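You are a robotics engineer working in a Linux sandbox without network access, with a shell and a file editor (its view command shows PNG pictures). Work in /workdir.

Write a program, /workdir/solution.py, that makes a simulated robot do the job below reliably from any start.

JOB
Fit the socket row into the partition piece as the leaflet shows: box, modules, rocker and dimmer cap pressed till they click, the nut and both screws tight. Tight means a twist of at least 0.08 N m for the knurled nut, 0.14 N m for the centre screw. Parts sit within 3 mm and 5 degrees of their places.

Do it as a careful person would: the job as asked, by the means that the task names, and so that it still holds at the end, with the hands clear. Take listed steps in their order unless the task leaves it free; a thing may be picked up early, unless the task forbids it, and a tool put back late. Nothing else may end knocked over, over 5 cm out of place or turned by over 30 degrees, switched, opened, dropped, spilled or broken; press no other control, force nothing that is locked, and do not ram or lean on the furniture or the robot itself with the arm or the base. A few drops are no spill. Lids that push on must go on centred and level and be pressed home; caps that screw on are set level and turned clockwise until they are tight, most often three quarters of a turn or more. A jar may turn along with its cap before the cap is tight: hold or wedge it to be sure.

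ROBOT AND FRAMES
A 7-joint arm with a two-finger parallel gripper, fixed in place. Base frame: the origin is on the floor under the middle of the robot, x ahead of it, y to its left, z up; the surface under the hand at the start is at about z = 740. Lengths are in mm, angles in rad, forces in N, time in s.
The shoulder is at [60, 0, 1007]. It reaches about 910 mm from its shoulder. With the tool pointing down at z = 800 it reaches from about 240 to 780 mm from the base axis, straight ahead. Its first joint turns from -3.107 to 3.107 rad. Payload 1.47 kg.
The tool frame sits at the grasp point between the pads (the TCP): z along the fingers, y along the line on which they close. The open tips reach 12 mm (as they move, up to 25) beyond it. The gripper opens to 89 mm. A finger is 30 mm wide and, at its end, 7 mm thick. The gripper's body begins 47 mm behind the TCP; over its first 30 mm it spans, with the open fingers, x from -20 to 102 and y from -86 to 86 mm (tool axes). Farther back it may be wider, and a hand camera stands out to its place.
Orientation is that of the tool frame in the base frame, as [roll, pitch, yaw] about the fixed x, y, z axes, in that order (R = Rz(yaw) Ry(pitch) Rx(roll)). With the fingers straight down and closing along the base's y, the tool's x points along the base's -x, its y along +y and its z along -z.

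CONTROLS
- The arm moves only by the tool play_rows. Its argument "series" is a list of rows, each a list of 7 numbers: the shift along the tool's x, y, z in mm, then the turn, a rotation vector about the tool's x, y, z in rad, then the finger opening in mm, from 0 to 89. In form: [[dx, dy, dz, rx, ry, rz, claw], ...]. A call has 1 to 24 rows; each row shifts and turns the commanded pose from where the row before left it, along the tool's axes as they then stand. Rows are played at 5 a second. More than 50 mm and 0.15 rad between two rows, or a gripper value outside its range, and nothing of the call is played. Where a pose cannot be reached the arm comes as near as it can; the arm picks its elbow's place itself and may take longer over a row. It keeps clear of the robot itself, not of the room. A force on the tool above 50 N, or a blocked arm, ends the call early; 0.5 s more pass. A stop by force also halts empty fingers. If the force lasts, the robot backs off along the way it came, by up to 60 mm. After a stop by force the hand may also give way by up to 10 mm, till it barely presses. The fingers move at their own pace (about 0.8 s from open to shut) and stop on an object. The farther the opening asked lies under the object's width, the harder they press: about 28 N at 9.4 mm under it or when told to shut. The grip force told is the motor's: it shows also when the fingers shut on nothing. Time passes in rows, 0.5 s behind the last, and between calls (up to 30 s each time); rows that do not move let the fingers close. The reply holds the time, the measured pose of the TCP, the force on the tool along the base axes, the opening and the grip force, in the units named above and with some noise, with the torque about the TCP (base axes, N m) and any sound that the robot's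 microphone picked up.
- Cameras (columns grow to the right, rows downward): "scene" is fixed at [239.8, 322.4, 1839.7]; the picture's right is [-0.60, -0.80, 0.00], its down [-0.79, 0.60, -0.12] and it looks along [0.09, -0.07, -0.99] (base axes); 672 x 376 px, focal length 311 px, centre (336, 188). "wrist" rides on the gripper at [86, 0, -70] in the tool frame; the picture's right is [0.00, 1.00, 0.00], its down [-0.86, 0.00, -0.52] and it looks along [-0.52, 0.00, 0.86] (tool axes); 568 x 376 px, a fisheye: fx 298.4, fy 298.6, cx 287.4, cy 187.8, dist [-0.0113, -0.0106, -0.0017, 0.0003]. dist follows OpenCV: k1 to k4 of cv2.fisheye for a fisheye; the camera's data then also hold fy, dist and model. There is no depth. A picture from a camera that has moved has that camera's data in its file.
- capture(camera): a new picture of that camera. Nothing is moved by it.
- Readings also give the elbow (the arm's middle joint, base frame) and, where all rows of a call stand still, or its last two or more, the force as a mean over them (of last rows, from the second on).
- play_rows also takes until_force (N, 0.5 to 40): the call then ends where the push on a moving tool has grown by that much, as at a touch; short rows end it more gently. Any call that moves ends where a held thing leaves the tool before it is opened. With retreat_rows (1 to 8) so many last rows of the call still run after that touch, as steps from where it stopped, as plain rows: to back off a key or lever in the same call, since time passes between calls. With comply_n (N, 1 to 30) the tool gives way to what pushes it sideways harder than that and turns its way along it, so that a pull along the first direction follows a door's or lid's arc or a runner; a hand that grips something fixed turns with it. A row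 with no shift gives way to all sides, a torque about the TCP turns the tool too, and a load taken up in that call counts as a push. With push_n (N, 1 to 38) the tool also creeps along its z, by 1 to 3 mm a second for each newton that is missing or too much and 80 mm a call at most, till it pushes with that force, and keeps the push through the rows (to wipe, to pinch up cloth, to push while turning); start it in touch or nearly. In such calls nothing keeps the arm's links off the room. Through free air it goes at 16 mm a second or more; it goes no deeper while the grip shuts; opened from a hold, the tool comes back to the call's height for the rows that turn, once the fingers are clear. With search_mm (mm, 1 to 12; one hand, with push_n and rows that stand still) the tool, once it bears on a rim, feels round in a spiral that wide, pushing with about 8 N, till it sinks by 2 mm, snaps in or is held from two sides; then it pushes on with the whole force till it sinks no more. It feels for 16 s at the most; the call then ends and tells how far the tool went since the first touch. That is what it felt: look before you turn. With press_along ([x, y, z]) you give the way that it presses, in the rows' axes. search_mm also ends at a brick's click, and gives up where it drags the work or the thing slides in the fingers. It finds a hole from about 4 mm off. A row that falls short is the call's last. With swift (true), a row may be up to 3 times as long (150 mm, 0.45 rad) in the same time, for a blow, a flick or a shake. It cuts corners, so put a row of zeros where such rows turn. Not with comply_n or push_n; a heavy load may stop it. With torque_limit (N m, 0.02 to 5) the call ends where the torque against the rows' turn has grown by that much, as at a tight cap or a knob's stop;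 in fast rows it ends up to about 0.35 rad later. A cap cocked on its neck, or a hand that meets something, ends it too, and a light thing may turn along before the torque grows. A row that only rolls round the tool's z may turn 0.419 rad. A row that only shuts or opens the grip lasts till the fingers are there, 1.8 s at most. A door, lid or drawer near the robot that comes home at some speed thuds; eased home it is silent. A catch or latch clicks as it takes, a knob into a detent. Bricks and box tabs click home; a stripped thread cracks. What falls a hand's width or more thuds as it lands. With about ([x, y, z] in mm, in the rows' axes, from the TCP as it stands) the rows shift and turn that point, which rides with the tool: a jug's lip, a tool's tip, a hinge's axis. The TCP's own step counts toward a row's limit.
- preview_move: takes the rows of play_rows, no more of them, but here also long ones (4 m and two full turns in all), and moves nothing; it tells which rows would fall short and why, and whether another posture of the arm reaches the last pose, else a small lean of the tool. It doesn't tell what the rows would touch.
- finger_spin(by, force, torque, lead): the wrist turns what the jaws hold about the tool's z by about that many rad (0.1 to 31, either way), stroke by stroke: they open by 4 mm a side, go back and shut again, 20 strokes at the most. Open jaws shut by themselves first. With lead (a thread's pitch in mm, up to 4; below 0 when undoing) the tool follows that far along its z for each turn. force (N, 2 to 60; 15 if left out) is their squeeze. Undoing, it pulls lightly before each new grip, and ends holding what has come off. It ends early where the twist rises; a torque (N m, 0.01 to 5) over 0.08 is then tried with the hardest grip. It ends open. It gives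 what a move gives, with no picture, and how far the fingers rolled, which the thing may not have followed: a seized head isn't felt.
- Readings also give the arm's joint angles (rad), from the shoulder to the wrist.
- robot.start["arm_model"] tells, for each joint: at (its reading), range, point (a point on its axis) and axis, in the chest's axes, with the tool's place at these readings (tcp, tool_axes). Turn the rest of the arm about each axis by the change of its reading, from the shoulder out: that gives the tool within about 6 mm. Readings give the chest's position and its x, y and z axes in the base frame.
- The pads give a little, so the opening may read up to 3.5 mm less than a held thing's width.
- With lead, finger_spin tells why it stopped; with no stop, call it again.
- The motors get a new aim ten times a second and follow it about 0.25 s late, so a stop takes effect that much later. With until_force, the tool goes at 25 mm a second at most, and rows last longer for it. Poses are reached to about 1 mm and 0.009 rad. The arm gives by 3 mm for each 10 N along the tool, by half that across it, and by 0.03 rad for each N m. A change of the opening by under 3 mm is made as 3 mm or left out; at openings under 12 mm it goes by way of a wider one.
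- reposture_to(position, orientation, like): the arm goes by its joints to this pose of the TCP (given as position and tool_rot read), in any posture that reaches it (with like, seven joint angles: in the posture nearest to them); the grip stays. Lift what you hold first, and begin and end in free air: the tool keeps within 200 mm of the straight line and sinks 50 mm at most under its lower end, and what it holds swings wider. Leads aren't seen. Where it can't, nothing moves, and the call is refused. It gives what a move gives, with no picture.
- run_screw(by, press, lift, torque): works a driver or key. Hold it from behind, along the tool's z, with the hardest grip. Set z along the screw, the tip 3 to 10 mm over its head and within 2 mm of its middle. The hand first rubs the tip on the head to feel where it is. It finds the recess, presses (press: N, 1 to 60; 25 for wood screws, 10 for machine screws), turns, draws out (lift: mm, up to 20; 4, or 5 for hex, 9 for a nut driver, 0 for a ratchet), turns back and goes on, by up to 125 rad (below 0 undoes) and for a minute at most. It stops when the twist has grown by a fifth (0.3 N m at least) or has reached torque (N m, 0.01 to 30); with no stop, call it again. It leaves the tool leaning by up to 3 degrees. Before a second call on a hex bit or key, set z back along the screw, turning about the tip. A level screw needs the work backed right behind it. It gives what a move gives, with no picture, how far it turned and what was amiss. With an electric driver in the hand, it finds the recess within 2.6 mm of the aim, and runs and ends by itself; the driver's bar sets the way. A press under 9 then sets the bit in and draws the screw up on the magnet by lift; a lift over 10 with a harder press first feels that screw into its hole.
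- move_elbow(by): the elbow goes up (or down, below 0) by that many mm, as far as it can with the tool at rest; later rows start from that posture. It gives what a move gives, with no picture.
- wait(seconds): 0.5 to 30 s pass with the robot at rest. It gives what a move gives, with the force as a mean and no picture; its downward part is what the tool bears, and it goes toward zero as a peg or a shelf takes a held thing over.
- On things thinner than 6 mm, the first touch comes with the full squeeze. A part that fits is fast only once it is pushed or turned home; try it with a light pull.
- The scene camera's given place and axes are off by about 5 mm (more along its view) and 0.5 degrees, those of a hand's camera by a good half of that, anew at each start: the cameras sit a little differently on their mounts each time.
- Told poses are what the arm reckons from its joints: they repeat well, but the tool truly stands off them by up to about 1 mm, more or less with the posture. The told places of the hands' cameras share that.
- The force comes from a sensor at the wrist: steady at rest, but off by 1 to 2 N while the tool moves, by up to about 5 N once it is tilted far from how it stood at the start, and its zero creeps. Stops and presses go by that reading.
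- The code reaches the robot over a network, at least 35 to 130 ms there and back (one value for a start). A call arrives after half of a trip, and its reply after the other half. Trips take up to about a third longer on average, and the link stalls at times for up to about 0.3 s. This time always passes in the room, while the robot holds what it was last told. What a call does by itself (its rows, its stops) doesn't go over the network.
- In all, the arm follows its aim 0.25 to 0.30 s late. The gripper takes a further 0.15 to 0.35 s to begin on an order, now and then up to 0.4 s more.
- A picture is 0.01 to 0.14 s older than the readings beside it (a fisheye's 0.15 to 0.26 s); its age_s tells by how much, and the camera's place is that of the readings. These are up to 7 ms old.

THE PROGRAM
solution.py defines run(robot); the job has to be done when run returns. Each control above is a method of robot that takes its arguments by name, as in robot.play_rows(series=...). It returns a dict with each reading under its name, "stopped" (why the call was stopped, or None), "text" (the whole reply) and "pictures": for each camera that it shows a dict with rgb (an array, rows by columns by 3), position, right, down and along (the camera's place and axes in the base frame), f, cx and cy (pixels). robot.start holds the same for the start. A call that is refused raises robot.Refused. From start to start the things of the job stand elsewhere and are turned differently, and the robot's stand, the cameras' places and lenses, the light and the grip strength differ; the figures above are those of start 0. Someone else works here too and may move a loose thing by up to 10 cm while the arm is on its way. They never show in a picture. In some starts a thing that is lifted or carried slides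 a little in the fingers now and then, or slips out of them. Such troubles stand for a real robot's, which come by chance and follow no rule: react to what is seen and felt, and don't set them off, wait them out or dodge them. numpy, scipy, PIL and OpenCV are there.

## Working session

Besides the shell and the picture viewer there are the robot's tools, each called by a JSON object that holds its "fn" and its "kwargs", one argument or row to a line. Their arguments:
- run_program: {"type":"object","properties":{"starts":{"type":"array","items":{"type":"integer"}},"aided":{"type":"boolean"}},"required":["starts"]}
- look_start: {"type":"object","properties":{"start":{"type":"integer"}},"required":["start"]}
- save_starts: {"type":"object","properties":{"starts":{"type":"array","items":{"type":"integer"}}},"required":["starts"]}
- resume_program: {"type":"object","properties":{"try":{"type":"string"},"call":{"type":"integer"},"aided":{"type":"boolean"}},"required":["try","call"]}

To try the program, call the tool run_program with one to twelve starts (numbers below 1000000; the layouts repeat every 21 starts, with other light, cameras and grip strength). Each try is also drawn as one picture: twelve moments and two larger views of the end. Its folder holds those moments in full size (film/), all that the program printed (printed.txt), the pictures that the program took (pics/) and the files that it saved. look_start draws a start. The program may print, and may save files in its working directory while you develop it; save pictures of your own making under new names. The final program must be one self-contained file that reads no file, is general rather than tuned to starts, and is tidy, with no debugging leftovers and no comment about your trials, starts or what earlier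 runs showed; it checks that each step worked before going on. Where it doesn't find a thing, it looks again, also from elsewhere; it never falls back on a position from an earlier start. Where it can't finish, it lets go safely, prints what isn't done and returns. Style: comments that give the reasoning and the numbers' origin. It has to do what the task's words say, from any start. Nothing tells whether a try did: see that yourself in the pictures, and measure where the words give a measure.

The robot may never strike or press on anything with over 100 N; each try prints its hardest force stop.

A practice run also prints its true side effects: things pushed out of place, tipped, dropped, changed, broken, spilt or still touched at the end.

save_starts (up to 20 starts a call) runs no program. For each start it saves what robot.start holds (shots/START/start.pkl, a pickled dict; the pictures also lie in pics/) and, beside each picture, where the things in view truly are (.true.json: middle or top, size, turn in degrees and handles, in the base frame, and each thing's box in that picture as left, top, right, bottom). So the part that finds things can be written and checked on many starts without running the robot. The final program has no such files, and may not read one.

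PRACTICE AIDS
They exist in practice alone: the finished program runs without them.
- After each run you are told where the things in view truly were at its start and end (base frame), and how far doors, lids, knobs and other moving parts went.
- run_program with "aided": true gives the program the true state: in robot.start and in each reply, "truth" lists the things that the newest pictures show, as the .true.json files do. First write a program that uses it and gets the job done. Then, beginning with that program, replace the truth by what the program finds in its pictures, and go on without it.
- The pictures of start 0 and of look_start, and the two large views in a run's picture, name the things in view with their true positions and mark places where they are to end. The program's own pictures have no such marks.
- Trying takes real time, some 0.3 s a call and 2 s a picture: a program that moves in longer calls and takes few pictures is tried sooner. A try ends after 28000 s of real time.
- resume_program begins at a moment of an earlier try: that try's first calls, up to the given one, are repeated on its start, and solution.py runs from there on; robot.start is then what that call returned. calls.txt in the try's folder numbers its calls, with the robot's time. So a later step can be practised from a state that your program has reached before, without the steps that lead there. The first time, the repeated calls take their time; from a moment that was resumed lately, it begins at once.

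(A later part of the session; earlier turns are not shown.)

```bash
cd /workdir && cat src/h_job.py
```

```text
# ---------------------------------------------------------------- the job

class Seat:
    """Where a part ends: place in the row and height of its foot over the bench. Coming down it
    can first touch at entry over that; under inside it is past every rim and can be pressed."""

    def __init__(self, x, z, entry, inside, clicks=False):
        self.pose, self.entry, self.inside, self.clicks = pose((x, 0, z)), entry, inside, clicks


SEATS = {
    "box": Seat(0, 18, 47, 43, True),
    "power module": Seat(PLACES[0], 38, 30, 2.6, True), "data module": Seat(PLACES[1], 38, 30, 2.6, True),
    "switch module": Seat(PLACES[2], 38, 30, 2.6, True), "dimmer module": Seat(PLACES[3], 38, 30, 2.6, True),
    "frame": Seat(0, 63, 37, 1.7),
    "socket cover": Seat(PLACES[0], 70, 8, 2), "data cover": Seat(PLACES[1], 70, 8, 2),
    "rocker": Seat(PLACES[2], 70, 10, 2.5, True), "dimmer cover": Seat(PLACES[3], 70, 30, 3.4),
    "nut": Seat(PLACES[3], 79, 21, 12), "cap": Seat(PLACES[3], 80, 20, 10, True)}

FLOOR = 70 + COVER_FLOOR          # where a screw enters its cover, over the bench
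STANDING = FLOOR + 7.6            # the top of a screw that stands on its thread


class Job(Hand):

    def __init__(self, robot):
        super().__init__(robot)
        self.rest, self.untwisted = np.zeros(3), 0.     # the force and twist told in free air, just over a seat
        self.tight = set()                              # the places in the row whose screws are tight
        self.fetched_out = set()                        # the parts that lay under the opening
        self.threaded = None                            # where the nut is to end, once it is on its thread

    def where(self):
        """The held part's pose in the partition's frame."""
        return inv(self.at["partition"]) @ self.arm.pose @ self.in_hand

    def ease(self, T, *rises):
        """A pose of the tool is the easier, the more room the arm has and the farther its joints are from their ends."""
        if not self.reachable(T, *rises):
            return -np.inf
        q = self.chain.solve(T)
        return min(0, clearance(self.links(q), self.solids()) - 10) - abs(q[6]) - abs(q[3] - 1.8)

    def easiest(self, targets, *rises):
        """Of poses for the held part in the partition's frame."""
        return max(targets, key=lambda target: self.ease(self.at["partition"] @ target @ inv(self.in_hand), *rises))

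    def line_up(self, target, rise):
        """Hover over a target and give the held part's pose for it. Part and partition are
        measured in one picture, so the errors of arm and camera drop out."""
        partition = self.at["partition"]
        self.travel(raised(partition @ target @ inv(self.in_hand), rise))
        view = self.snap()
        if not self.still_held(view):
            raise Trouble(f"the {self.held} has shifted in the fingers")
        fit = Fit(SHAPES["partition"], partition, [view], np.array([1, 1, 0.05, 0.001, 0.001, 0.005]), 4.,
                  self.blockers(view, "partition"))
        return (fit.pose if fit.good() else partition) @ target

    def lower(self, T, entry, inside):
        """Bring the tool down toward T. Where the part lands on a rim, one corner after the other is led in."""
        arm = self.arm
        arm.line(raised(T, entry + 4), until_force=8)
        self.rest = arm.force
        for corner in ((1, 1), (-1, -1), (1, -1), (-1, 1), (1, 1), None):
            arm.line(raised(T, -3), step=2, until_force=5)
            say('landed', arm.pose[2, 3] - T[2, 3], self.where()[:3, 3])
            if arm.pose[2, 3] < T[2, 3] + inside:
                return True
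            if corner and self.lead_in(raised(T, arm.pose[2, 3] - T[2, 3]), *corner):
                T = pose((*(arm.aim - T)[:2, 3], 0)) @ T
        return False

    def lead_in(self, landed, x, y):
        """The arm is placed no better than the half mm of play that the parts have. So a part is
        tipped till one corner hangs 2 mm low, and slid along its diagonal with 5 N on it (2.7 mm of the
        arm's give): that corner is caught by the opening and guides the rest. Gives whether it sank in."""
        arm, shape, foot = self.arm, shape_of(self.held), landed @ self.in_hand
        tipped = 2 * np.array([-y / max(shape.width, COVER), x / max(shape.length, COVER), 0])
        start = foot @ pose((-1.8 * x, -1.8 * y, 0), tipped) @ inv(self.in_hand)
        arm.play([raised(arm.aim, 3), raised(start, 3), raised(start, -2.7)], still=1)
        # What goes over something is caught on the way back.
        for way in (1, 1, 1, 1, 1, -1, -1, -1, -1):
            arm.shift(foot[:3, :3] @ (0.9 * way * x, 0.9 * way * y, 0) + 0.07 * (arm.force - self.rest) * (1, 1, 0), still=1)
            sunk = (foot - arm.pose @ self.in_hand)[2, 3] > 1.2
            say('led', x, y, (inv(foot) @ arm.pose @ self.in_hand)[:3, 3], arm.force - self.rest)
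            if sunk:
                now = (arm.pose @ self.in_hand - foot)[:3, 3] + 0.1 * (arm.force - self.rest) * (1, 1, 0)
                arm.line(pose(now) @ landed, still=1)
                return True
        arm.play([raised(arm.aim, 5), raised(landed, 3)])
        return False

    def raise_grip(self, name, place):
        """Fingers that reach down to a cover's foot keep it out of the frame. Turned by 10
        degrees it rests on the frame by its corners, and there it is gripped anew, higher up."""
        arm = self.arm
        rise = HIGH_GRIP[name] - apply(inv(self.in_hand), (0, 0, tip(arm.width)))[2]
        if rise < 1:
            return
        if not self.lower(place @ flat(0, 0, 0, 10 * DEG) @ inv(self.in_hand), SEATS[name].entry, FRAME_TOP - LEDGE + 2):
            raise Trouble(f"the {name} does not come down on the frame")
        lying = arm.pose @ self.in_hand
        arm.grip(arm.width + 8)
        arm.lift(rise)
        arm.grip(0)
        self.in_hand = inv(arm.pose) @ lying
        arm.lift(5)
        arm.line(raised(place @ inv(self.in_hand), FRAME_TOP - LEDGE + 5))
        self.still_held(self.snap())

    def drop_in(self, name, place):
        """Fingers round a module's plate get no deeper than the board; it falls the last 12 mm
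        between the box's walls."""
        arm, T = self.arm, place @ inv(self.in_hand)
        arm.line(raised(T, 40), until_force=8)
        self.rest = arm.force
        depth = max(1.5, self.level + BOARD + 1 - lowest(T @ fingers(arm.width)))
        arm.line(raised(T, depth), step=3, until_force=5, still=1)
        say('landed', arm.pose[2, 3] - T[2, 3], self.where()[:3, 3])
        self.let_go(2)
        self.at[name] = place

    def dropped_in(self, name, place):
        """Whether a part that slipped over its seat lies in it. An empty seat may show much the
        same outline, so the colour has to agree too."""
        arm, shape = self.arm, shape_of(name)
        if name not in self.last or name == "nut" or norm((self.last[name] - place)[:2, 3]) > 50:
            return False
        hovers = [raised(place @ flat(0, 0, 0, heading * DEG) @ DOWN, shape.height + HOVER) for heading in ALONG]
        arm.grip(89)
        self.travel(max(hovers, key=self.ease))
        view = self.snap().meter(self.at["partition"])
        fit = Fit(shape, place, [view], SEATED, 3., self.solids())
        say('dropped in?', fit.share, Survey([view], place, (9, 9)).off_colour(shape, place))
        return fit.good(0.8) and Survey([view], place, (9, 9)).off_colour(shape, place) < 0.6

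    def set_in(self, name):
        """Fetch a part and lower it into its seat. Gives the pose that it is to have."""
        seat = SEATS[name]
        if self.dropped_in(name, self.at["partition"] @ seat.pose):
            del self.last[name]
            return self.at["partition"] @ seat.pose
        self.fetch(name)
        turns = range(0, 360, 15 if name in ("nut", "cap") else 180)
        target = self.easiest([seat.pose @ flat(0, 0, 0, turn * DEG) for turn in turns], -3, seat.entry + 45)
        for _ in range(3):
            place = self.line_up(target, seat.entry + 45)
            if "module" in name and self.gripped > BLOCK + 10:
                self.drop_in(name, place)
                return place
            if name in HIGH_GRIP:
                self.raise_grip(name, place)
            T = place @ inv(self.in_hand)
            if self.lower(T, min(seat.entry, self.arm.pose[2, 3] - T[2, 3] - 4), seat.inside) and self.still_held(self.snap()):
                off = (self.arm.pose @ self.in_hand - place)[:3, 3]
                say('seated off', name, off)
                if off[2] < seat.inside + 0.5 and norm(off[:2]) < 3:
                    return place
            self.arm.line(raised(T, seat.entry + 45), step=10)
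        raise Trouble(f"the {name} does not go into its place")

    def press_home(self, name):
        """Press on a part's top with the fingertips, unless it stands too high to be in its guides.
        On the dimmer module they come down beside the bush and shut on it; open, they would splay."""
        arm, opening, part = self.arm, 20 * (name == "dimmer module"), self.at[name]
        top = RIM - 3 if name == "box" else BLOCK_TOP if opening else shape_of(name).height
        T = flat(*part[:2, 3], part[2, 3] + top + tip(opening), yaw_of(arm.aim)) @ DOWN
        arm.line(raised(T, 25), step=10)
        if name == "box":
            # Across the divider, which would else get between the fingers.
            T = T @ flat(0, 0, 0, -np.sign(arm.joints[6]) * np.pi / 2)
            arm.line(raised(T, 25))
        arm.grip(opening)
        self.rest = arm.force
        arm.line(raised(T, -8), step=2, until_force=5)
        say('touched', arm.pose[2, 3] - T[2, 3])
        if arm.pose[2, 3] < T[2, 3] + SEATS[name].inside + 2:
            arm.grip(0)
            arm.press(self.rest)
            arm.grip(opening)

    def views_of(self, place):
        """A picture from where the hand is, then some from other sides, which glare spoils differently."""
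        yield self.snap()
        for aside in ((0, -80, 0), (0, 80, 0), (-80, 0, 0), (80, 0, 0)):
            yield from self.look_at([apply(place, aside)], place[2, 3] - self.level + 230)

    def leave(self, name, place):
        """Rise from a fitted part and see that it stays, within the task's 3 mm and 5 degrees."""
        arm = self.arm
        arm.lift(HOVER)
        arm.grip(89)
        for view in self.views_of(place):
            fit = Fit(shape_of(name), place, [view.excuse_glare()], SEATED, 5., self.blockers(view, name))
            if fit.good():
                break
        off = inv(place) @ fit.pose
        say(name, 'off its place', off[:3, 3], turn_of(off) / DEG, fit.share)
        self.at[name], snapped, arm.heard = fit.pose, arm.snapped, ""
        if not fit.good():
            self.lose(name)
            raise Trouble(f"the {name} is not seen in its place")
        if norm(off[:3, 3]) > 3 or norm(turn_of(off)) > 5 * DEG:
            raise Trouble(f"the {name} sits askew")
        if SEATS[name].clicks and not snapped:
            raise Trouble(f"the {name} does not click")
        self.at[name] = place
        self.fitted.add(name)

    def fit_part(self, name):
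        arm, clicks = self.arm, SEATS[name].clicks
        # After a trouble, a part that has clicked already is left where it is.
        place = self.at["partition"] @ SEATS[name].pose if arm.snapped and name in self.at else self.set_in(name)
        if self.held:
            if clicks:
                arm.press(self.rest)
            self.let_go(3)
        # It may have been let fall, or have slid in the fingers before it clicked.
        if clicks and not arm.snapped:
            self.at[name] = place
            self.press_home(name)
        self.leave(name, place)

    def round_nut(self):
        """The tool's pose with the fingertips 3 mm over the cover, where the pads reach the nut at any height of its thread."""
        return raised(flat(*self.threaded[:3, 3], yaw_of(self.arm.aim)), 3 + tip(21)) @ DOWN

    def fit_nut(self, name):
        """The nut takes six turns of 1 mm. Once on its thread it is not picked up again, for that would draw the module out."""
        arm = self.arm
        if self.threaded is None:
            self.threaded = self.set_in(name)
        else:
            arm.grip(31)
            self.travel(raised(self.round_nut(), HOVER))
            arm.line(self.round_nut(), step=5, until_force=4)
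        self.at[name], self.held = self.threaded, None
        self.last.pop(name, None)
        # With each stroke the hand wanders by up to 1 mm, so it is set back after three of them.
        for _ in range(10):
            stopped = arm.call("finger_spin", by=7.8, force=15, torque=0.14, lead=1.)
            arm.resync()
            say('spun', self.where()[:3, 3])
            # The fingers end 8 mm wider than what they have turned: the nut's 21 mm, or else the bush.
            tight = "torque asked for" in (stopped or "") and arm.width > 25
            arm.grip(35)
            if tight:
                return self.leave(name, self.threaded)
            arm.line(self.round_nut(), step=2, until_force=4)
        raise Trouble("the nut does not get tight")

    def peck(self, T):
        """Find a screw's hole by straight pecks on a widening spiral. Dragged sideways the
        screw would tilt in the pads, and a tilted screw jams in its thread."""
        arm, centre, height, through = self.arm, T, 10., False
        arm.line(raised(T, height + 2), until_force=8)
        for count in range(45):
            radius = 0.7 if through else 0.4 * np.sqrt(count)
            aim = pose((radius * np.cos(2.4 * count), radius * np.sin(2.4 * count), 0)) @ centre
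            arm.play([raised(arm.aim, 1.5)] * 2 + [raised(aim, height + 1.5)], still=1)
            arm.line(raised(aim, -2), step=1, until_force=3)
            height = arm.pose[2, 3] - T[2, 3]
            say('pecked', height, self.where()[:3, 3], arm.reply["moment"])
            if height < 1.7:
                return
            # Under the cover's 3 mm floor comes the module's hole; the cover slides to meet it.
            if height < 5 and not through:
                centre = pose((*(arm.pose - T)[:2, 3], 0)) @ T
            through = height < 5
        raise Trouble("the screw does not go into its hole")

    def stand_screw(self, name, x):
        """The hand is pitched nearly level so that the screw hangs upright. Pointing along the
        row, the fingers pass over the data cover's blocks and can set it 6 mm deep."""
        arm = self.arm
        self.fetch(name)
        seat = self.at["partition"] @ pose((x, 0, FLOOR - 6)) @ inv(SCREW_TIP)
        self.travel(raised(seat @ inv(self.in_hand), 55))
        self.peck(seat @ inv(self.in_hand))
        self.let_go(3)
        arm.lift(50)
        head = apply(self.at["partition"], (x, 0, STANDING - 1))
        view = self.look(head, 230)
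        if view and not stands_in_hole(view, head):
            self.lose(name)
            raise Trouble(f"the {name} does not stand in its hole")
        self.fitted.add(name)

    def aim_bit(self, x):
        """The tool's pose that sets the driver's tip on a standing screw. A touch on the board in front
        of the frame tells just how far the tip stands out. The picture gives that to 1 mm, so if the
        two differ by 2 mm, the driver has slid in the fingers in between."""
        arm = self.arm
        target = self.easiest([flat(x, 0, STANDING - BIT, turn * DEG) for turn in range(0, 360, 30)], -10, 30)
        for _ in range(3):
            T = self.line_up(target, 30) @ inv(self.in_hand)
            board = pose(self.at["partition"][:3, :3] @ (0, -57, BOARD - STANDING)) @ T
            arm.line(raised(board, 30 + STANDING - BOARD))
            if not arm.line(raised(board, 5), step=5, until_force=4):
                arm.line(raised(board, -8), step=1, until_force=3)
            longer = arm.pose[2, 3] - board[2, 3]
            say('board touch', longer)
            arm.lift(15 + STANDING - BOARD)
            if abs(longer) < 2:
                break
        return raised(T, longer)

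    def feel_recess(self, T):
        """Touch down on a widening ring till the bit stands in a screw's recess. There the tip is 2 mm under
        the top of a standing head, 4.8 mm once the screw is driven; beside the head it is 5.7 mm under it or more."""
        arm = self.arm
        arm.line(raised(T, 15))
        for aside in [(0, 0)] + [(r * np.cos(a), r * np.sin(a)) for r in (2, 3.6) for a in np.arange(6) * np.pi / 3 + r]:
            aim = pose((*aside, 0)) @ T
            arm.line(raised(aim, 5), step=5, until_force=4, still=1)
            # The arm's aim is coarse in angle, which counts at the end of the long driver.
            aim = pose((*((aim - arm.pose) @ self.in_hand)[:2, 3], 0)) @ aim
            self.rest, self.untwisted = arm.force, arm.twist
            arm.line(raised(aim, -6), step=1, until_force=3)
            say('bit touch', aside, self.where()[:3, 3], arm.pose[2, 3] - T[2, 3])
            if -5.3 < arm.pose[2, 3] - T[2, 3] < -1.1:
                return True
            arm.lift(8, step=3)
        return False

    def drive_screw(self, x):
        """The driver runs while it is pushed on, till its clutch clicks. That slips at 0.5 N m
        or more, well over the 0.14 N m that is asked for."""
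        arm = self.arm
        for _ in range(3):
            if self.feel_recess(self.aim_bit(x)):
                arm.heard = ""
                for _ in range(5):
                    arm.play([], still=8, **arm.bearing_down(13))
                    if "click" in arm.heard:
                        break
                say('driven', arm.twist - self.untwisted, self.where()[:3, 3], 'click' in arm.heard)
                if arm.twist - self.untwisted > 0.25:
                    self.tight.add(x)
                self.draw_bit()
            arm.lift(25, step=3, until_force=8)
            if x in self.tight:
                return
        raise Trouble("a screw does not get tight")

    def draw_bit(self):
        """The clutch leaves the bit wedged in the screw, and a pull of 5 N may undo a module. So the
        hand pulls with 3 N only and gives way to the twist, rocking a little, till the bit is out."""
        arm, low = self.arm, self.arm.pose[2, 3]
        for count in range(25):
            axis = (arm.aim @ self.in_hand)[:3, 3]
            give = (arm.force - self.rest + 3 * UP) * (0.15, 0.15, 0.3)
            turn = 0.09 * (arm.twist - self.untwisted) + 0.015 * (-1) ** count
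            arm.line(pose(axis + give, (0, 0, turn)) @ pose(-axis) @ arm.aim, still=2)
            say('drawn', arm.pose[2, 3] - low, arm.force - self.rest, round(arm.twist - self.untwisted, 2), round(yaw_of(arm.pose), 3))
            if arm.pose[2, 3] > low + 3:
                return arm.resync()
        raise Trouble("the bit sticks in its screw")

    def tighten_screws(self):
        self.fetch("driver")
        for x in PLACES[1::-1]:
            if x not in self.tight:
                self.drive_screw(x)
        self.put_driver_back()

    def clear_opening(self):
        """What lies under the opening would be shut in by the box. One part may be in the way of another."""
        for name in sorted((*PARTS, *SCREWS), key=lambda name: -shape_of(name).height) * 2:
            if name in self.at and self.in_opening(name):
                self.fetched_out.add(name)
                self.attempt(lambda: (self.take(name), self.set_down()), tries=2)
        # One that has been lost sight of may still be in there.
        for name in (*self.fetched_out, "box"):
            self.account_for(name)
        if any(self.in_opening(name) for name in (*PARTS, *SCREWS) if name in self.at):
            raise Trouble("a part lies under the opening")

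    def attempt(self, step, *arguments, tries=4):
        """Try a step till it works. Gives None then, else the last trouble."""
        self.arm.heard = ""
        for _ in range(tries):
            try:
                step(*arguments)
                return None
            except FAULTS as error:
                trouble = error
                say('TROUBLE', trouble); print('TROUBLE', trouble); save(self, 'trouble%d' % _N[0])
            for _ in range(3):
                try:
                    self.recover()
                    break
                except FAULTS as error:
                    say('TROUBLE in recover', error); print('TROUBLE in recover', error)
            else:
                break
        return trouble

    def steps(self):
        """The leaflet's steps in its order."""
        def fit(*names):
            return [(f"the {name}", self.fit_nut if name == "nut" else self.fit_part, name) for name in names]

        return [("finding the parts", self.explore), ("clearing the opening", self.clear_opening),
                *fit("box", "power module", "data module", "switch module", "dimmer module", "frame",
                     "socket cover", "data cover"),
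                ("the data cover's screw", self.stand_screw, SCREWS[0], PLACES[1]),
                ("the socket cover's screw", self.stand_screw, SCREWS[1], PLACES[0]),
                ("tightening the screws", self.tighten_screws), *fit("rocker", "dimmer cover", "nut", "cap")]
```

```bash
cd /workdir && python3 - <<'EOF'
import ast,re,collections
s=open('solution.py').read(); t=ast.parse(s)
names=collections.Counter(re.findall(r'[A-Za-z_]\w*',s))
for n in ast.walk(t):
    if isinstance(n,(ast.FunctionDef,ast.ClassDef)) and names[n.name]<2 and not n.name.startswith('__') and n.name!='run': print('unused def',n.name)
    if isinstance(n,ast.FunctionDef):
        st=collections.Counter(); ld=set()
        for m in ast.walk(n):
            if isinstance(m,ast.Name):
                (st.update([m.id]) if isinstance(m.ctx,ast.Store) else ld.add(m.id))
        for k in st:
            if k not in ld and k!='_': print('unused local',n.name,k)
        for a in n.args.args:
            if a.arg not in ld and a.arg!='self': print('unused arg',n.name,a.arg)
for n in t.body:
    if isinstance(n,ast.Assign):
        for m in ast.walk(n.targets[0]):
            if isinstance(m,ast.Name) and names[m.id]<2: print('unused const',m.id)
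print([l for l in s.split('\n') if re.search(r'\bprint\(',l)])
EOF
grep -n -i "start\b\|trial\|run\b\|tried\|try " solution.py | grep '#\|"""' ; cp solution.py final_076.py; cp -r src src_076; sed -n '/def attempt/,/def steps/p' solution.py
```

```text
['            print(f"Stopped: {trouble}. Not done: {\', \'.join(what for what, *_ in steps[index:])}.")', '    print("The socket row is fitted.")']
108:    """The arm's kinematics, from the model that the robot tells at the start."""
326:    """Outlines run with the material on their left, so a hole's runs the other way round."""
1611:        Grips like those that have failed are tried last."""
1924:    can first touch at entry over that; under inside it is past every rim and can be pressed."""
2283:        """Try a step till it works. Gives None then, else the last trouble."""
    def attempt(self, step, *arguments, tries=4):
        """Try a step till it works. Gives None then, else the last trouble."""
        self.arm.heard = ""
        for _ in range(tries):
            try:
                step(*arguments)
                return None
            except FAULTS as error:
                trouble = error
            for _ in range(3):
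                with suppress(*FAULTS):
                    self.recover()
                    break
            else:
                break
        return trouble

    def steps(self):
```

{"fn": "run_program", "kwargs": {
  "starts": [161,162,163,164,165,166,167,168,169,170,171,175]
}}

```text
start 161: the program ran to its end; ended at 1118 s after 661 calls; force stops 0; side effects: none; picture: runs/076_start161/film.png
truly, at the start (base frame, mm): four-way frame middle [460.0, 185.0, 746.0], turned 0.0 degrees; socket cover middle [351.0, 66.0, 747.0], turned -102.0 degrees; data cover middle [486.0, 289.0, 747.0], turned -83.0 degrees; dimmer cover middle [392.0, 311.0, 744.0], turned 152.0 degrees; cavity box middle [355.0, -132.0, 765.0], turned 78.0 degrees; power module middle [479.0, -289.0, 759.0], turned 88.0 degrees; data module middle [337.0, -418.0, 759.0], turned 159.0 degrees; switch module middle [602.0, -291.0, 759.0], turned -62.0 degrees; dimmer module middle [447.0, -388.0, 770.0], turned -11.0 degrees; switch rocker middle [784.0, 219.0, 747.0], turned -165.0 degrees; knurled nut middle [686.0, -304.0, 744.0], turned 126.0 degrees; dimmer cap middle [626.0, -18.0, 751.0], turned 55.0 degrees
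truly, at the end (base frame, mm): four-way frame middle [495.0, -60.0, 809.0], turned -90.0 degrees; socket cover middle [495.0, 46.0, 817.0], turned -90.0 degrees; data cover middle [495.0, -24.0, 817.0], turned -90.0 degrees; dimmer cover middle [495.0, -166.0, 814.0], turned 90.0 degrees; switch rocker middle [495.0, -95.0, 817.0], turned 90.0 degrees; dimmer cap middle [495.0, -167.0, 831.0], turned 41.0 degrees; centre screw middle [495.0, 46.0, 816.0], turned 94.0 degrees; centre screw middle [495.0, -24.0, 816.0], turned 87.0 degrees; socket row leaflet middle [823.0, -121.0, 873.0], turned -90.0 degrees
truly, parts that move: way bar (green end pushed in: it drives in; red: o slides from -5 (shut) to 5 (open) mm: 5 at the start, 5 to 5 on the way, 5 at the end; electric cross screwdriver shaft turns from 0 (shut) to 360 (open) degrees: -0 at the start, -2977.7 to -0 on the way, -2977.7 at the end
The socket row is fitted.

start 162: the program ran to its end; ended at 1321 s after 779 calls; force stops 0; side effects: none; picture: runs/076_start162/film.png
truly, at the start (base frame, mm): four-way frame middle [323.0, 431.0, 746.0], turned 43.0 degrees; socket cover middle [183.0, 456.0, 747.0], turned 151.0 degrees; data cover middle [379.0, 640.0, 747.0], turned -13.0 degrees; dimmer cover middle [260.0, 540.0, 744.0], turned -12.0 degrees; cavity box middle [417.0, 203.0, 765.0], turned -47.0 degrees; power module middle [689.0, 87.0, 759.0], turned -66.0 degrees; data module middle [645.0, -48.0, 759.0], turned -137.0 degrees; switch module middle [853.0, 184.0, 759.0], turned -158.0 degrees; dimmer module middle [573.0, 40.0, 770.0], turned -88.0 degrees; switch rocker middle [466.0, 571.0, 747.0], turned -134.0 degrees; knurled nut middle [772.0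, 284.0, 744.0], turned 20.0 degrees; dimmer cap middle [655.0, 385.0, 751.0], turned -24.0 degrees
truly, at the end (base frame, mm): four-way frame middle [534.0, 308.0, 809.0], turned -45.0 degrees; socket cover middle [459.0, 383.0, 817.0], turned 135.0 degrees; data cover middle [509.0, 333.0, 817.0], turned -45.0 degrees; dimmer cover middle [609.0, 232.0, 814.0], turned -45.0 degrees; switch rocker middle [559.0, 282.0, 817.0], turned 135.0 degrees; dimmer cap middle [609.0, 232.0, 831.0], turned -24.0 degrees; centre screw middle [459.0, 383.0, 816.0], turned 149.0 degrees; centre screw middle [509.0, 333.0, 816.0], turned 120.0 degrees; socket row leaflet middle [796.0, 494.0, 873.0], turned -50.0 degrees
truly, parts that move: way bar (green end pushed in: it drives in; red: o slides from -5 (shut) to 5 (open) mm: 5 at the start, 5 to 5 on the way, 5 at the end; electric cross screwdriver shaft turns from 0 (shut) to 360 (open) degrees: -0 at the start, -2966.6 to -0 on the way, -2966.6 at the end
The socket row is fitted.

start 163: the program ran to its end; ended at 1277 s after 732 calls; force stops 0; side effects: none; picture: runs/076_start163/film.png
truly, at the start (base frame, mm): four-way frame middle [441.0, 223.0, 746.0], turned 5.0 degrees; socket cover middle [364.0, 337.0, 747.0], turned -93.0 degrees; data cover middle [581.0, 331.0, 747.0], turned -91.0 degrees; dimmer cover middle [750.0, 300.0, 744.0], turned -30.0 degrees; cavity box middle [340.0, -48.0, 765.0], turned -84.0 degrees; power module middle [529.0, -239.0, 759.0], turned -83.0 degrees; data module middle [341.0, -353.0, 759.0], turned 49.0 degrees; switch module middle [493.0, -384.0, 759.0], turned -86.0 degrees; dimmer module middle [345.0, -247.0, 770.0], turned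 -91.0 degrees; switch rocker middle [612.0, 22.0, 747.0], turned 121.0 degrees; knurled nut middle [653.0, -374.0, 744.0], turned -106.0 degrees; dimmer cap middle [622.0, -244.0, 751.0], turned 13.0 degrees; centre screw middle [489.0, 53.0, 744.0], turned 1.0 degrees; socket row leaflet middle [773.0, -18.0, 873.0], turned -87.0 degrees
truly, at the end (base frame, mm): four-way frame middle [495.0, -10.0, 809.0], turned -90.0 degrees; socket cover middle [495.0, 97.0, 817.0], turned -90.0 degrees; data cover middle [495.0, 25.0, 817.0], turned 90.0 degrees; dimmer cover middle [495.0, -117.0, 814.0], turned -90.0 degrees; switch rocker middle [495.0, -45.0, 817.0], turned 90.0 degrees; dimmer cap middle [495.0, -117.0, 831.0], turned 28.0 degrees; centre screw middle [495.0, 96.0, 816.0], turned 105.0 degrees; centre screw middle [495.0, 25.0, 816.0], turned 104.0 degrees; socket row leaflet middle [773.0, -18.0, 873.0], turned -87.0 degrees
truly, parts that move: way bar (green end pushed in: it drives in; red: o slides from -5 (shut) to 5 (open) mm: 5 at the start, 5 to 5 on the way, 5 at the end; electric cross screwdriver shaft turns from 0 (shut) to 360 (open) degrees: -0 at the start, -3055.6 to -0 on the way, -3055.6 at the end
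The socket row is fitted.

start 164: the program ran to its end; ended at 1581 s after 858 calls; force stops 0; side effects: none; picture: runs/076_start164/film.png
truly, at the start (base frame, mm): four-way frame middle [236.0, 515.0, 746.0], turned 44.0 degrees; socket cover middle [52.0, 493.0, 747.0], turned 130.0 degrees; data cover middle [279.0, 695.0, 747.0], turned -60.0 degrees; dimmer cover middle [135.0, 544.0, 744.0], turned -23.0 degrees; cavity box middle [277.0, 243.0, 765.0], turned -43.0 degrees; power module middle [554.0, 113.0, 759.0], turned -36.0 degrees; data module middle [559.0, -42.0, 759.0], turned 7.0 degrees; switch module middle [649.0, 61.0, 759.0], turned -123.0 degrees; dimmer module middle [822.0, 276.0, 770.0], turned -64.0 degrees; switch rocker middle [393.0, 719.0, 747.0], turned -74.0 degrees; knurled nut middle [729.0, 114.0, 744.0], turned -137.0 degrees; dimmer cap middle [629.0, 259.0, 751.0], turned -120.0 degrees; centre screw middle [494.0, 457.0, 744.0], turned 92.0 degrees; centre screw middle [441.0, 119.0, 744.0], turned 8.0 degrees; socket row leaflet middle [654.0, 530.0, 873.0], turned -40.0 degrees
truly, at the end (base frame, mm): four-way frame middle [428.0, 343.0, 809.0], turned -45.0 degrees; socket cover middle [352.0, 419.0, 817.0], turned 135.0 degrees; data cover middle [403.0, 368.0, 817.0], turned 135.0 degrees; dimmer cover middle [503.0, 268.0, 815.0], turned -45.0 degrees; switch rocker middle [453.0, 318.0, 817.0], turned 135.0 degrees; dimmer cap middle [503.0, 268.0, 831.0], turned -105.0 degrees; centre screw middle [403.0, 368.0, 816.0], turned 147.0 degrees; centre screw middle [353.0, 418.0, 816.0], turned 149.0 degrees; socket row leaflet middle [654.0, 530.0, 873.0], turned -40.0 degrees
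truly, parts that move: way bar (green end pushed in: it drives in; red: o slides from -5 (shut) to 5 (open) mm: 5 at the start, 5 to 5 on the way, 5 at the end; electric cross screwdriver shaft turns from 0 (shut) to 360 (open) degrees: -0 at the start, -3056.2 to -0 on the way, -3056.2 at the end
The socket row is fitted.

start 165: the program ran to its end; ended at 1315 s after 764 calls; force stops 0; side effects: none; picture: runs/076_start165/film.png
truly, at the start (base frame, mm): four-way frame middle [527.0, -194.0, 746.0], turned -46.0 degrees; socket cover middle [493.0, -22.0, 747.0], turned 159.0 degrees; data cover middle [658.0, -175.0, 747.0], turned -150.0 degrees; dimmer cover middle [590.0, -117.0, 744.0], turned 21.0 degrees; cavity box middle [235.0, -262.0, 765.0], turned -132.0 degrees; power module middle [101.0, -585.0, 759.0], turned 94.0 degrees; data module middle [307.0, -743.0, 759.0], turned 125.0 degrees; switch module middle [1.0, -513.0, 759.0], turned -72.0 degrees; dimmer module middle [113.0, -450.0, 770.0], turned -141.0 degrees; switch rocker middle [785.0, -262.0, 747.0], turned 137.0 degrees; knurled nut middle [51.0, -643.0, 744.0], turned -37.0 degrees; dimmer cap middle [341.0, -569.0, 751.0], turned -29.0 degrees; centre screw middle [341.0, -355.0, 744.0], turned -137.0 degrees; electric cross screwdriver middle [724.0, -117.0, 899.0], turned -45.0 degrees; way bar (green end pushed in: it drives in; red: o middle [721.0, -120.0, 848.0], slid to 5.0 (shut -5.0, open 5.0); cross screwdriver middle [601.0, 23.0, 755.0], turned -44.0 degrees
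truly, at the end (base frame, mm): four-way frame middle [343.0, -357.0, 809.0], turned -135.0 degrees; socket cover middle [419.0, -282.0, 817.0], turned -135.0 degrees; data cover middle [368.0, -332.0, 817.0], turned -135.0 degrees; dimmer cover middle [268.0, -432.0, 815.0], turned -45.0 degrees; switch rocker middle [318.0, -382.0, 817.0], turned 45.0 degrees; dimmer cap middle [268.0, -432.0, 831.0], turned -29.0 degrees; centre screw middle [368.0, -332.0, 816.0], turned 61.0 degrees; centre screw middle [418.0, -282.0, 816.0], turned 47.0 degrees; socket row leaflet middle [623.0, -532.0, 873.0], turned -129.0 degrees
truly, parts that move: way bar (green end pushed in: it drives in; red: o slides from -5 (shut) to 5 (open) mm: 5 at the start, 5 to 5 on the way, 5 at the end; electric cross screwdriver shaft turns from 0 (shut) to 360 (open) degrees: -0 at the start, -2978.2 to -0 on the way, -2978.2 at the end
The socket row is fitted.

start 166: the program ran to its end; ended at 1265 s after 755 calls; force stops 0; side effects: none; picture: runs/076_start166/film.png
truly, at the start (base frame, mm): four-way frame middle [318.0, 514.0, 746.0], turned 40.0 degrees; socket cover middle [143.0, 486.0, 747.0], turned -51.0 degrees; data cover middle [236.0, 577.0, 747.0], turned -45.0 degrees; dimmer cover middle [424.0, 732.0, 744.0], turned 59.0 degrees; cavity box middle [428.0, 209.0, 765.0], turned -51.0 degrees; power module middle [822.0, 143.0, 759.0], turned -91.0 degrees; data module middle [674.0, 199.0, 759.0], turned 142.0 degrees; switch module middle [733.0, 54.0, 759.0], turned 42.0 degrees; dimmer module middle [609.0, 68.0, 770.0], turned 41.0 degrees; switch rocker middle [467.0, 655.0, 747.0], turned -24.0 degrees; knurled nut middle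 [652.0, -53.0, 744.0], turned 130.0 degrees; dimmer cap middle [543.0, 2.0, 751.0], turned -105.0 degrees
truly, at the end (base frame, mm): four-way frame middle [499.0, 343.0, 809.0], turned -45.0 degrees; socket cover middle [423.0, 419.0, 817.0], turned -45.0 degrees; data cover middle [474.0, 368.0, 817.0], turned -44.0 degrees; dimmer cover middle [574.0, 268.0, 815.0], turned 45.0 degrees; switch rocker middle [524.0, 318.0, 817.0], turned -45.0 degrees; dimmer cap middle [574.0, 268.0, 831.0], turned -75.0 degrees; centre screw middle [423.0, 418.0, 816.0], turned 122.0 degrees; centre screw middle [473.0, 368.0, 816.0], turned 138.0 degrees; socket row leaflet middle [738.0, 489.0, 873.0], turned -37.0 degrees
truly, parts that move: way bar (green end pushed in: it drives in; red: o slides from -5 (shut) to 5 (open) mm: 5 at the start, 5 to 5 on the way, 5 at the end; electric cross screwdriver shaft turns from 0 (shut) to 360 (open) degrees: -0 at the start, -2904.2 to -0 on the way, -2904.2 at the end
The socket row is fitted.

start 167: the program ran to its end; ended at 1305 s after 729 calls; force stops 0; side effects: none; picture: runs/076_start167/film.png
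truly, at the start (base frame, mm): four-way frame middle [442.0, 125.0, 746.0], turned -3.0 degrees; socket cover middle [337.0, 239.0, 747.0], turned -87.0 degrees; data cover middle [565.0, 226.0, 747.0], turned -94.0 degrees; dimmer cover middle [482.0, 228.0, 744.0], turned -88.0 degrees; cavity box middle [332.0, -88.0, 765.0], turned -98.0 degrees; power module middle [480.0, -340.0, 759.0], turned -99.0 degrees; data module middle [312.0, -478.0, 759.0], turned -119.0 degrees; switch module middle [459.0, -457.0, 759.0], turned -32.0 degrees; dimmer module middle [620.0, -204.0, 770.0], turned 138.0 degrees; switch rocker middle [703.0, 178.0, 747.0], turned 43.0 degrees; knurled nut middle [329.0, -392.0, 744.0], turned 128.0 degrees; dimmer cap middle [504.0, -19.0, 751.0], turned 30.0 degrees; centre screw middle [577.0, -484.0, 744.0], turned 146.0 degrees; centre screw middle [384.0, -400.0, 744.0], turned -21.0 degrees; socket row leaflet middle [803.0, -167.0, 873.0], turned -94.0 degrees; electric cross screwdriver middle [595.0, 329.0, 899.0], turned 0.0 degrees
truly, at the end (base frame, mm): four-way frame middle [495.0, -110.0, 809.0], turned -90.0 degrees; socket cover middle [495.0, -4.0, 817.0], turned -89.0 degrees; data cover middle [495.0, -75.0, 817.0], turned -90.0 degrees; dimmer cover middle [495.0, -217.0, 814.0], turned -90.0 degrees; switch rocker middle [495.0, -145.0, 817.0], turned -90.0 degrees; dimmer cap middle [495.0, -216.0, 831.0], turned 80.0 degrees; centre screw middle [495.0, -3.0, 816.0], turned 110.0 degrees; centre screw middle [495.0, -74.0, 816.0], turned 93.0 degrees; socket row leaflet middle [803.0, -167.0, 873.0], turned -94.0 degrees
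truly, parts that move: way bar (green end pushed in: it drives in; red: o slides from -5 (shut) to 5 (open) mm: 5 at the start, 5 to 5 on the way, 5 at the end; electric cross screwdriver shaft turns from 0 (shut) to 360 (open) degrees: -0 at the start, -2960.5 to -0 on the way, -2960.5 at the end
The socket row is fitted.

start 168: the program ran to its end; ended at 1476 s after 817 calls; force stops 0; side effects: none; picture: runs/076_start168/film.png
truly, at the start (base frame, mm): four-way frame middle [301.0, 491.0, 746.0], turned 45.0 degrees; socket cover middle [133.0, 484.0, 747.0], turned -127.0 degrees; data cover middle [477.0, 686.0, 747.0], turned 157.0 degrees; dimmer cover middle [196.0, 547.0, 744.0], turned 127.0 degrees; cavity box middle [406.0, 239.0, 765.0], turned -42.0 degrees; power module middle [619.0, 126.0, 759.0], turned 34.0 degrees; data module middle [634.0, -10.0, 759.0], turned -53.0 degrees; switch module middle [703.0, 211.0, 759.0], turned -46.0 degrees; dimmer module middle [549.0, 42.0, 770.0], turned 34.0 degrees; switch rocker middle [260.0, 603.0, 747.0], turned -18.0 degrees; knurled nut middle [857.0, 166.0, 744.0], turned 60.0 degrees; dimmer cap middle [678.0, 303.0, 751.0], turned 79.0 degrees; electric cross screwdriver middle [259.0, 724.0, 899.0], turned 45.0 degrees; blank module middle [44.0, 621.0, 779.0], turned -45.0 degrees; cross screwdriver middle [112.0, 592.0, 755.0], turned 47.0 degrees; way bar (green end pushed in: it drives in; red: o middle [262.0, 721.0, 848.0], slid to 5.0 (shut -5.0, open 5.0)
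truly, at the end (base frame, mm): four-way frame middle [499.0, 343.0, 809.0], turned -45.0 degrees; socket cover middle [424.0, 418.0, 817.0], turned -45.0 degrees; data cover middle [474.0, 368.0, 817.0], turned 135.0 degrees; dimmer cover middle [574.0, 267.0, 815.0], turned 45.0 degrees; switch rocker middle [524.0, 318.0, 817.0], turned -45.0 degrees; dimmer cap middle [574.0, 268.0, 831.0], turned 64.0 degrees; centre screw middle [423.0, 418.0, 816.0], turned 149.0 degrees; centre screw middle [473.0, 368.0, 816.0], turned 148.0 degrees; socket row leaflet middle [722.0, 534.0, 873.0], turned -61.0 degrees
truly, parts that move: way bar (green end pushed in: it drives in; red: o slides from -5 (shut) to 5 (open) mm: 5 at the start, 4.9 to 5 on the way, 5 at the end; electric cross screwdriver shaft turns from 0 (shut) to 360 (open) degrees: -0 at the start, -3057 to -0 on the way, -3057 at the end
The socket row is fitted.

start 169: the program ran to its end; ended at 1174 s after 677 calls; force stops 0; side effects: none; picture: runs/076_start169/film.png
truly, at the start (base frame, mm): four-way frame middle [434.0, 228.0, 746.0], turned -9.0 degrees; socket cover middle [342.0, 369.0, 747.0], turned -72.0 degrees; data cover middle [620.0, 341.0, 747.0], turned -100.0 degrees; dimmer cover middle [489.0, 343.0, 744.0], turned -99.0 degrees; cavity box middle [341.0, -58.0, 765.0], turned -87.0 degrees; power module middle [457.0, -218.0, 759.0], turned -164.0 degrees; data module middle [349.0, -361.0, 759.0], turned -89.0 degrees; switch module middle [454.0, -336.0, 759.0], turned 72.0 degrees; dimmer module middle [335.0, -261.0, 770.0], turned -95.0 degrees; switch rocker middle [622.0, 113.0, 747.0], turned -2.0 degrees; knurled nut middle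 [638.0, -395.0, 744.0], turned 67.0 degrees; dimmer cap middle [503.0, -30.0, 751.0], turned -130.0 degrees; centre screw middle [289.0, -322.0, 744.0], turned 101.0 degrees; socket row leaflet middle [805.0, 26.0, 873.0], turned -81.0 degrees
truly, at the end (base frame, mm): four-way frame middle [495.0, -10.0, 809.0], turned -90.0 degrees; socket cover middle [495.0, 96.0, 817.0], turned -90.0 degrees; data cover middle [495.0, 26.0, 817.0], turned 90.0 degrees; dimmer cover middle [495.0, -117.0, 814.0], turned 179.0 degrees; switch rocker middle [495.0, -45.0, 817.0], turned -90.0 degrees; dimmer cap middle [495.0, -117.0, 831.0], turned -174.0 degrees; centre screw middle [495.0, 96.0, 816.0], turned 91.0 degrees; centre screw middle [495.0, 25.0, 816.0], turned 90.0 degrees; socket row leaflet middle [805.0, 26.0, 873.0], turned -81.0 degrees
truly, parts that move: way bar (green end pushed in: it drives in; red: o slides from -5 (shut) to 5 (open) mm: 5 at the start, 5 to 5 on the way, 5 at the end; electric cross screwdriver shaft turns from 0 (shut) to 360 (open) degrees: -0 at the start, -2979.7 to -0 on the way, -2979.7 at the end
The socket row is fitted.

start 170: the program ran to its end; ended at 1300 s after 732 calls; force stops 0; side effects: none; picture: runs/076_start170/film.png
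truly, at the start (base frame, mm): four-way frame middle [436.0, 235.0, 746.0], turned -180.0 degrees; socket cover middle [333.0, 343.0, 747.0], turned -66.0 degrees; data cover middle [643.0, 148.0, 747.0], turned 88.0 degrees; dimmer cover middle [666.0, 344.0, 744.0], turned -163.0 degrees; cavity box middle [343.0, -4.0, 765.0], turned -93.0 degrees; power module middle [436.0, -262.0, 759.0], turned 101.0 degrees; data module middle [310.0, -375.0, 759.0], turned 141.0 degrees; switch module middle [431.0, -376.0, 759.0], turned 138.0 degrees; dimmer module middle [329.0, -223.0, 770.0], turned -96.0 degrees; switch rocker middle [634.0, 7.0, 747.0], turned 18.0 degrees; knurled nut middle [500.0, -111.0, 744.0], turned 120.0 degrees; dimmer cap middle [627.0, -292.0, 751.0], turned -60.0 degrees; centre screw middle [310.0, -289.0, 744.0], turned 125.0 degrees
truly, at the end (base frame, mm): four-way frame middle [495.0, -10.0, 809.0], turned 90.0 degrees; socket cover middle [495.0, 97.0, 817.0], turned -90.0 degrees; data cover middle [495.0, 25.0, 817.0], turned 90.0 degrees; dimmer cover middle [495.0, -116.0, 815.0], turned 0.0 degrees; switch rocker middle [495.0, -45.0, 817.0], turned -90.0 degrees; dimmer cap middle [495.0, -116.0, 831.0], turned -90.0 degrees; centre screw middle [495.0, 26.0, 816.0], turned 93.0 degrees; centre screw middle [495.0, 97.0, 816.0], turned 95.0 degrees; socket row leaflet middle [821.0, -55.0, 873.0], turned -97.0 degrees
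truly, parts that move: way bar (green end pushed in: it drives in; red: o slides from -5 (shut) to 5 (open) mm: 5 at the start, 5 to 5 on the way, 5 at the end; electric cross screwdriver shaft turns from 0 (shut) to 360 (open) degrees: -0 at the start, -2885.4 to -0 on the way, -2885.4 at the end
The socket row is fitted.

start 171: the program ran to its end; ended at 1335 s after 776 calls; force stops 0; side effects: none; picture: runs/076_start171/film.png
truly, at the start (base frame, mm): four-way frame middle [199.0, 524.0, 746.0], turned 46.0 degrees; socket cover middle [49.0, 515.0, 747.0], turned -87.0 degrees; data cover middle [219.0, 692.0, 747.0], turned -17.0 degrees; dimmer cover middle [92.0, 591.0, 744.0], turned -48.0 degrees; cavity box middle [264.0, 283.0, 765.0], turned -48.0 degrees; power module middle [425.0, 153.0, 759.0], turned -143.0 degrees; data module middle [533.0, 12.0, 759.0], turned -39.0 degrees; switch module middle [578.0, 115.0, 759.0], turned -51.0 degrees; dimmer module middle [789.0, 312.0, 770.0], turned 8.0 degrees; switch rocker middle [334.0, 707.0, 747.0], turned -107.0 degrees; knurled nut middle [538.0, 383.0, 744.0], turned -62.0 degrees; dimmer cap middle [368.0, 399.0, 751.0], turned 118.0 degrees; socket row leaflet middle [627.0, 589.0, 873.0], turned -40.0 degrees; electric cross screwdriver middle [153.0, 759.0, 899.0], turned 45.0 degrees
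truly, at the end (base frame, mm): four-way frame middle [392.0, 378.0, 809.0], turned 135.0 degrees; socket cover middle [317.0, 453.0, 817.0], turned -45.0 degrees; data cover middle [368.0, 403.0, 817.0], turned -45.0 degrees; dimmer cover middle [468.0, 303.0, 814.0], turned -135.0 degrees; switch rocker middle [418.0, 353.0, 817.0], turned 135.0 degrees; dimmer cap middle [468.0, 303.0, 831.0], turned -92.0 degrees; centre screw middle [367.0, 403.0, 816.0], turned 137.0 degrees; centre screw middle [317.0, 454.0, 816.0], turned 138.0 degrees; socket row leaflet middle [628.0, 589.0, 873.0], turned -40.0 degrees
truly, parts that move: way bar (green end pushed in: it drives in; red: o slides from -5 (shut) to 5 (open) mm: 5 at the start, 5 to 5 on the way, 5 at the end; electric cross screwdriver shaft turns from 0 (shut) to 360 (open) degrees: -0 at the start, -2917.8 to -0 on the way, -2917.8 at the end
The socket row is fitted.

start 175: the program ran to its end; ended at 1337 s after 781 calls; force stops 0; side effects: none; picture: runs/076_start175/film.png
truly, at the start (base frame, mm): four-way frame middle [478.0, 192.0, 746.0], turned 0.0 degrees; socket cover middle [350.0, 297.0, 747.0], turned -10.0 degrees; data cover middle [508.0, 293.0, 747.0], turned 104.0 degrees; dimmer cover middle [626.0, 32.0, 744.0], turned 81.0 degrees; cavity box middle [333.0, -34.0, 765.0], turned -89.0 degrees; power module middle [564.0, -311.0, 759.0], turned -56.0 degrees; data module middle [432.0, -349.0, 759.0], turned -3.0 degrees; switch module middle [744.0, -340.0, 759.0], turned -159.0 degrees; dimmer module middle [345.0, -305.0, 770.0], turned -90.0 degrees; switch rocker middle [699.0, 257.0, 747.0], turned -129.0 degrees; knurled nut middle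 [496.0, -84.0, 744.0], turned 161.0 degrees; dimmer cap middle [634.0, -133.0, 751.0], turned -48.0 degrees; electric cross screwdriver middle [595.0, 379.0, 899.0], turned 0.0 degrees; cross screwdriver middle [416.0, 369.0, 755.0], turned -3.0 degrees; blank module middle [370.0, 458.0, 779.0], turned -90.0 degrees
truly, at the end (base frame, mm): four-way frame middle [495.0, -60.0, 809.0], turned -90.0 degrees; socket cover middle [495.0, 46.0, 817.0], turned -90.0 degrees; data cover middle [495.0, -24.0, 817.0], turned 90.0 degrees; dimmer cover middle [495.0, -166.0, 814.0], turned 0.0 degrees; switch rocker middle [495.0, -96.0, 817.0], turned 90.0 degrees; dimmer cap middle [495.0, -167.0, 831.0], turned -47.0 degrees; centre screw middle [495.0, -24.0, 816.0], turned 104.0 degrees; centre screw middle [495.0, 46.0, 816.0], turned 90.0 degrees; socket row leaflet middle [805.0, -46.0, 873.0], turned -86.0 degrees
truly, parts that move: way bar (green end pushed in: it drives in; red: o slides from -5 (shut) to 5 (open) mm: 5 at the start, 5 to 5 on the way, 5 at the end; electric cross screwdriver shaft turns from 0 (shut) to 360 (open) degrees: -0 at the start, -2981.4 to -0 on the way, -2981.4 at the end
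The socket row is fitted.
```

```bash
cd /workdir && cmp solution.py final_076.py && cmp solution.py runs/076_start161/solution.py && ls runs/076_start164 runs/076_start164/film && head -5 runs/076_start164/calls.txt | cut -c1-300; grep -n -i "finger_spin" runs/076_start164/calls.txt | cut -c1-400; for r in runs/076_*; do echo $r slips $(grep -c -i "left the tool" $r/calls.txt) thud $(grep -c -i "thud" $r/calls.txt) crack $(grep -c -i "crack" $r/calls.txt) pop $(grep -c -i "pop" $r/calls.txt) snap $(grep -c -i "snap" $r/calls.txt) torque $(grep -c -i "torque asked" $r/calls.txt); done
```

```text
runs/076_start164:
calls.txt
film
film.png
pics
printed.txt
solution.py

runs/076_start164/film:
00_0s.png
01_35s.png
02_128s.png
03_179s.png
04_249s.png
05_342s.png
06_551s.png
07_765s.png
08_945s.png
09_1104s.png
10_1393s.png
11_1581s.png
1 0.8 s play_rows
2 4.4 s reposture_to
3 5.2 s play_rows
4 5.3 s capture
5 9.8 s reposture_to
812:812 1392.6 s finger_spin
815:815 1433.1 s finger_spin
818:818 1465.2 s finger_spin
821:821 1497.1 s finger_spin
824:824 1536.1 s finger_spin
runs/076_start161 slips 0 thud 0 crack 0 pop 0 snap 0 torque 0
runs/076_start162 slips 0 thud 0 crack 0 pop 0 snap 0 torque 0
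runs/076_start163 slips 0 thud 0 crack 0 pop 0 snap 0 torque 0
runs/076_start164 slips 0 thud 0 crack 0 pop 0 snap 0 torque 0
runs/076_start165 slips 0 thud 0 crack 0 pop 0 snap 0 torque 0
runs/076_start166 slips 0 thud 0 crack 0 pop 0 snap 0 torque 0
runs/076_start167 slips 0 thud 0 crack 0 pop 0 snap 0 torque 0
runs/076_start168 slips 0 thud 0 crack 0 pop 0 snap 0 torque 0
runs/076_start169 slips 0 thud 0 crack 0 pop 0 snap 0 torque 0
runs/076_start170 slips 0 thud 0 crack 0 pop 0 snap 0 torque 0
runs/076_start171 slips 0 thud 0 crack 0 pop 0 snap 0 torque 0
runs/076_start175 slips 0 thud 0 crack 0 pop 0 snap 0 torque 0
```

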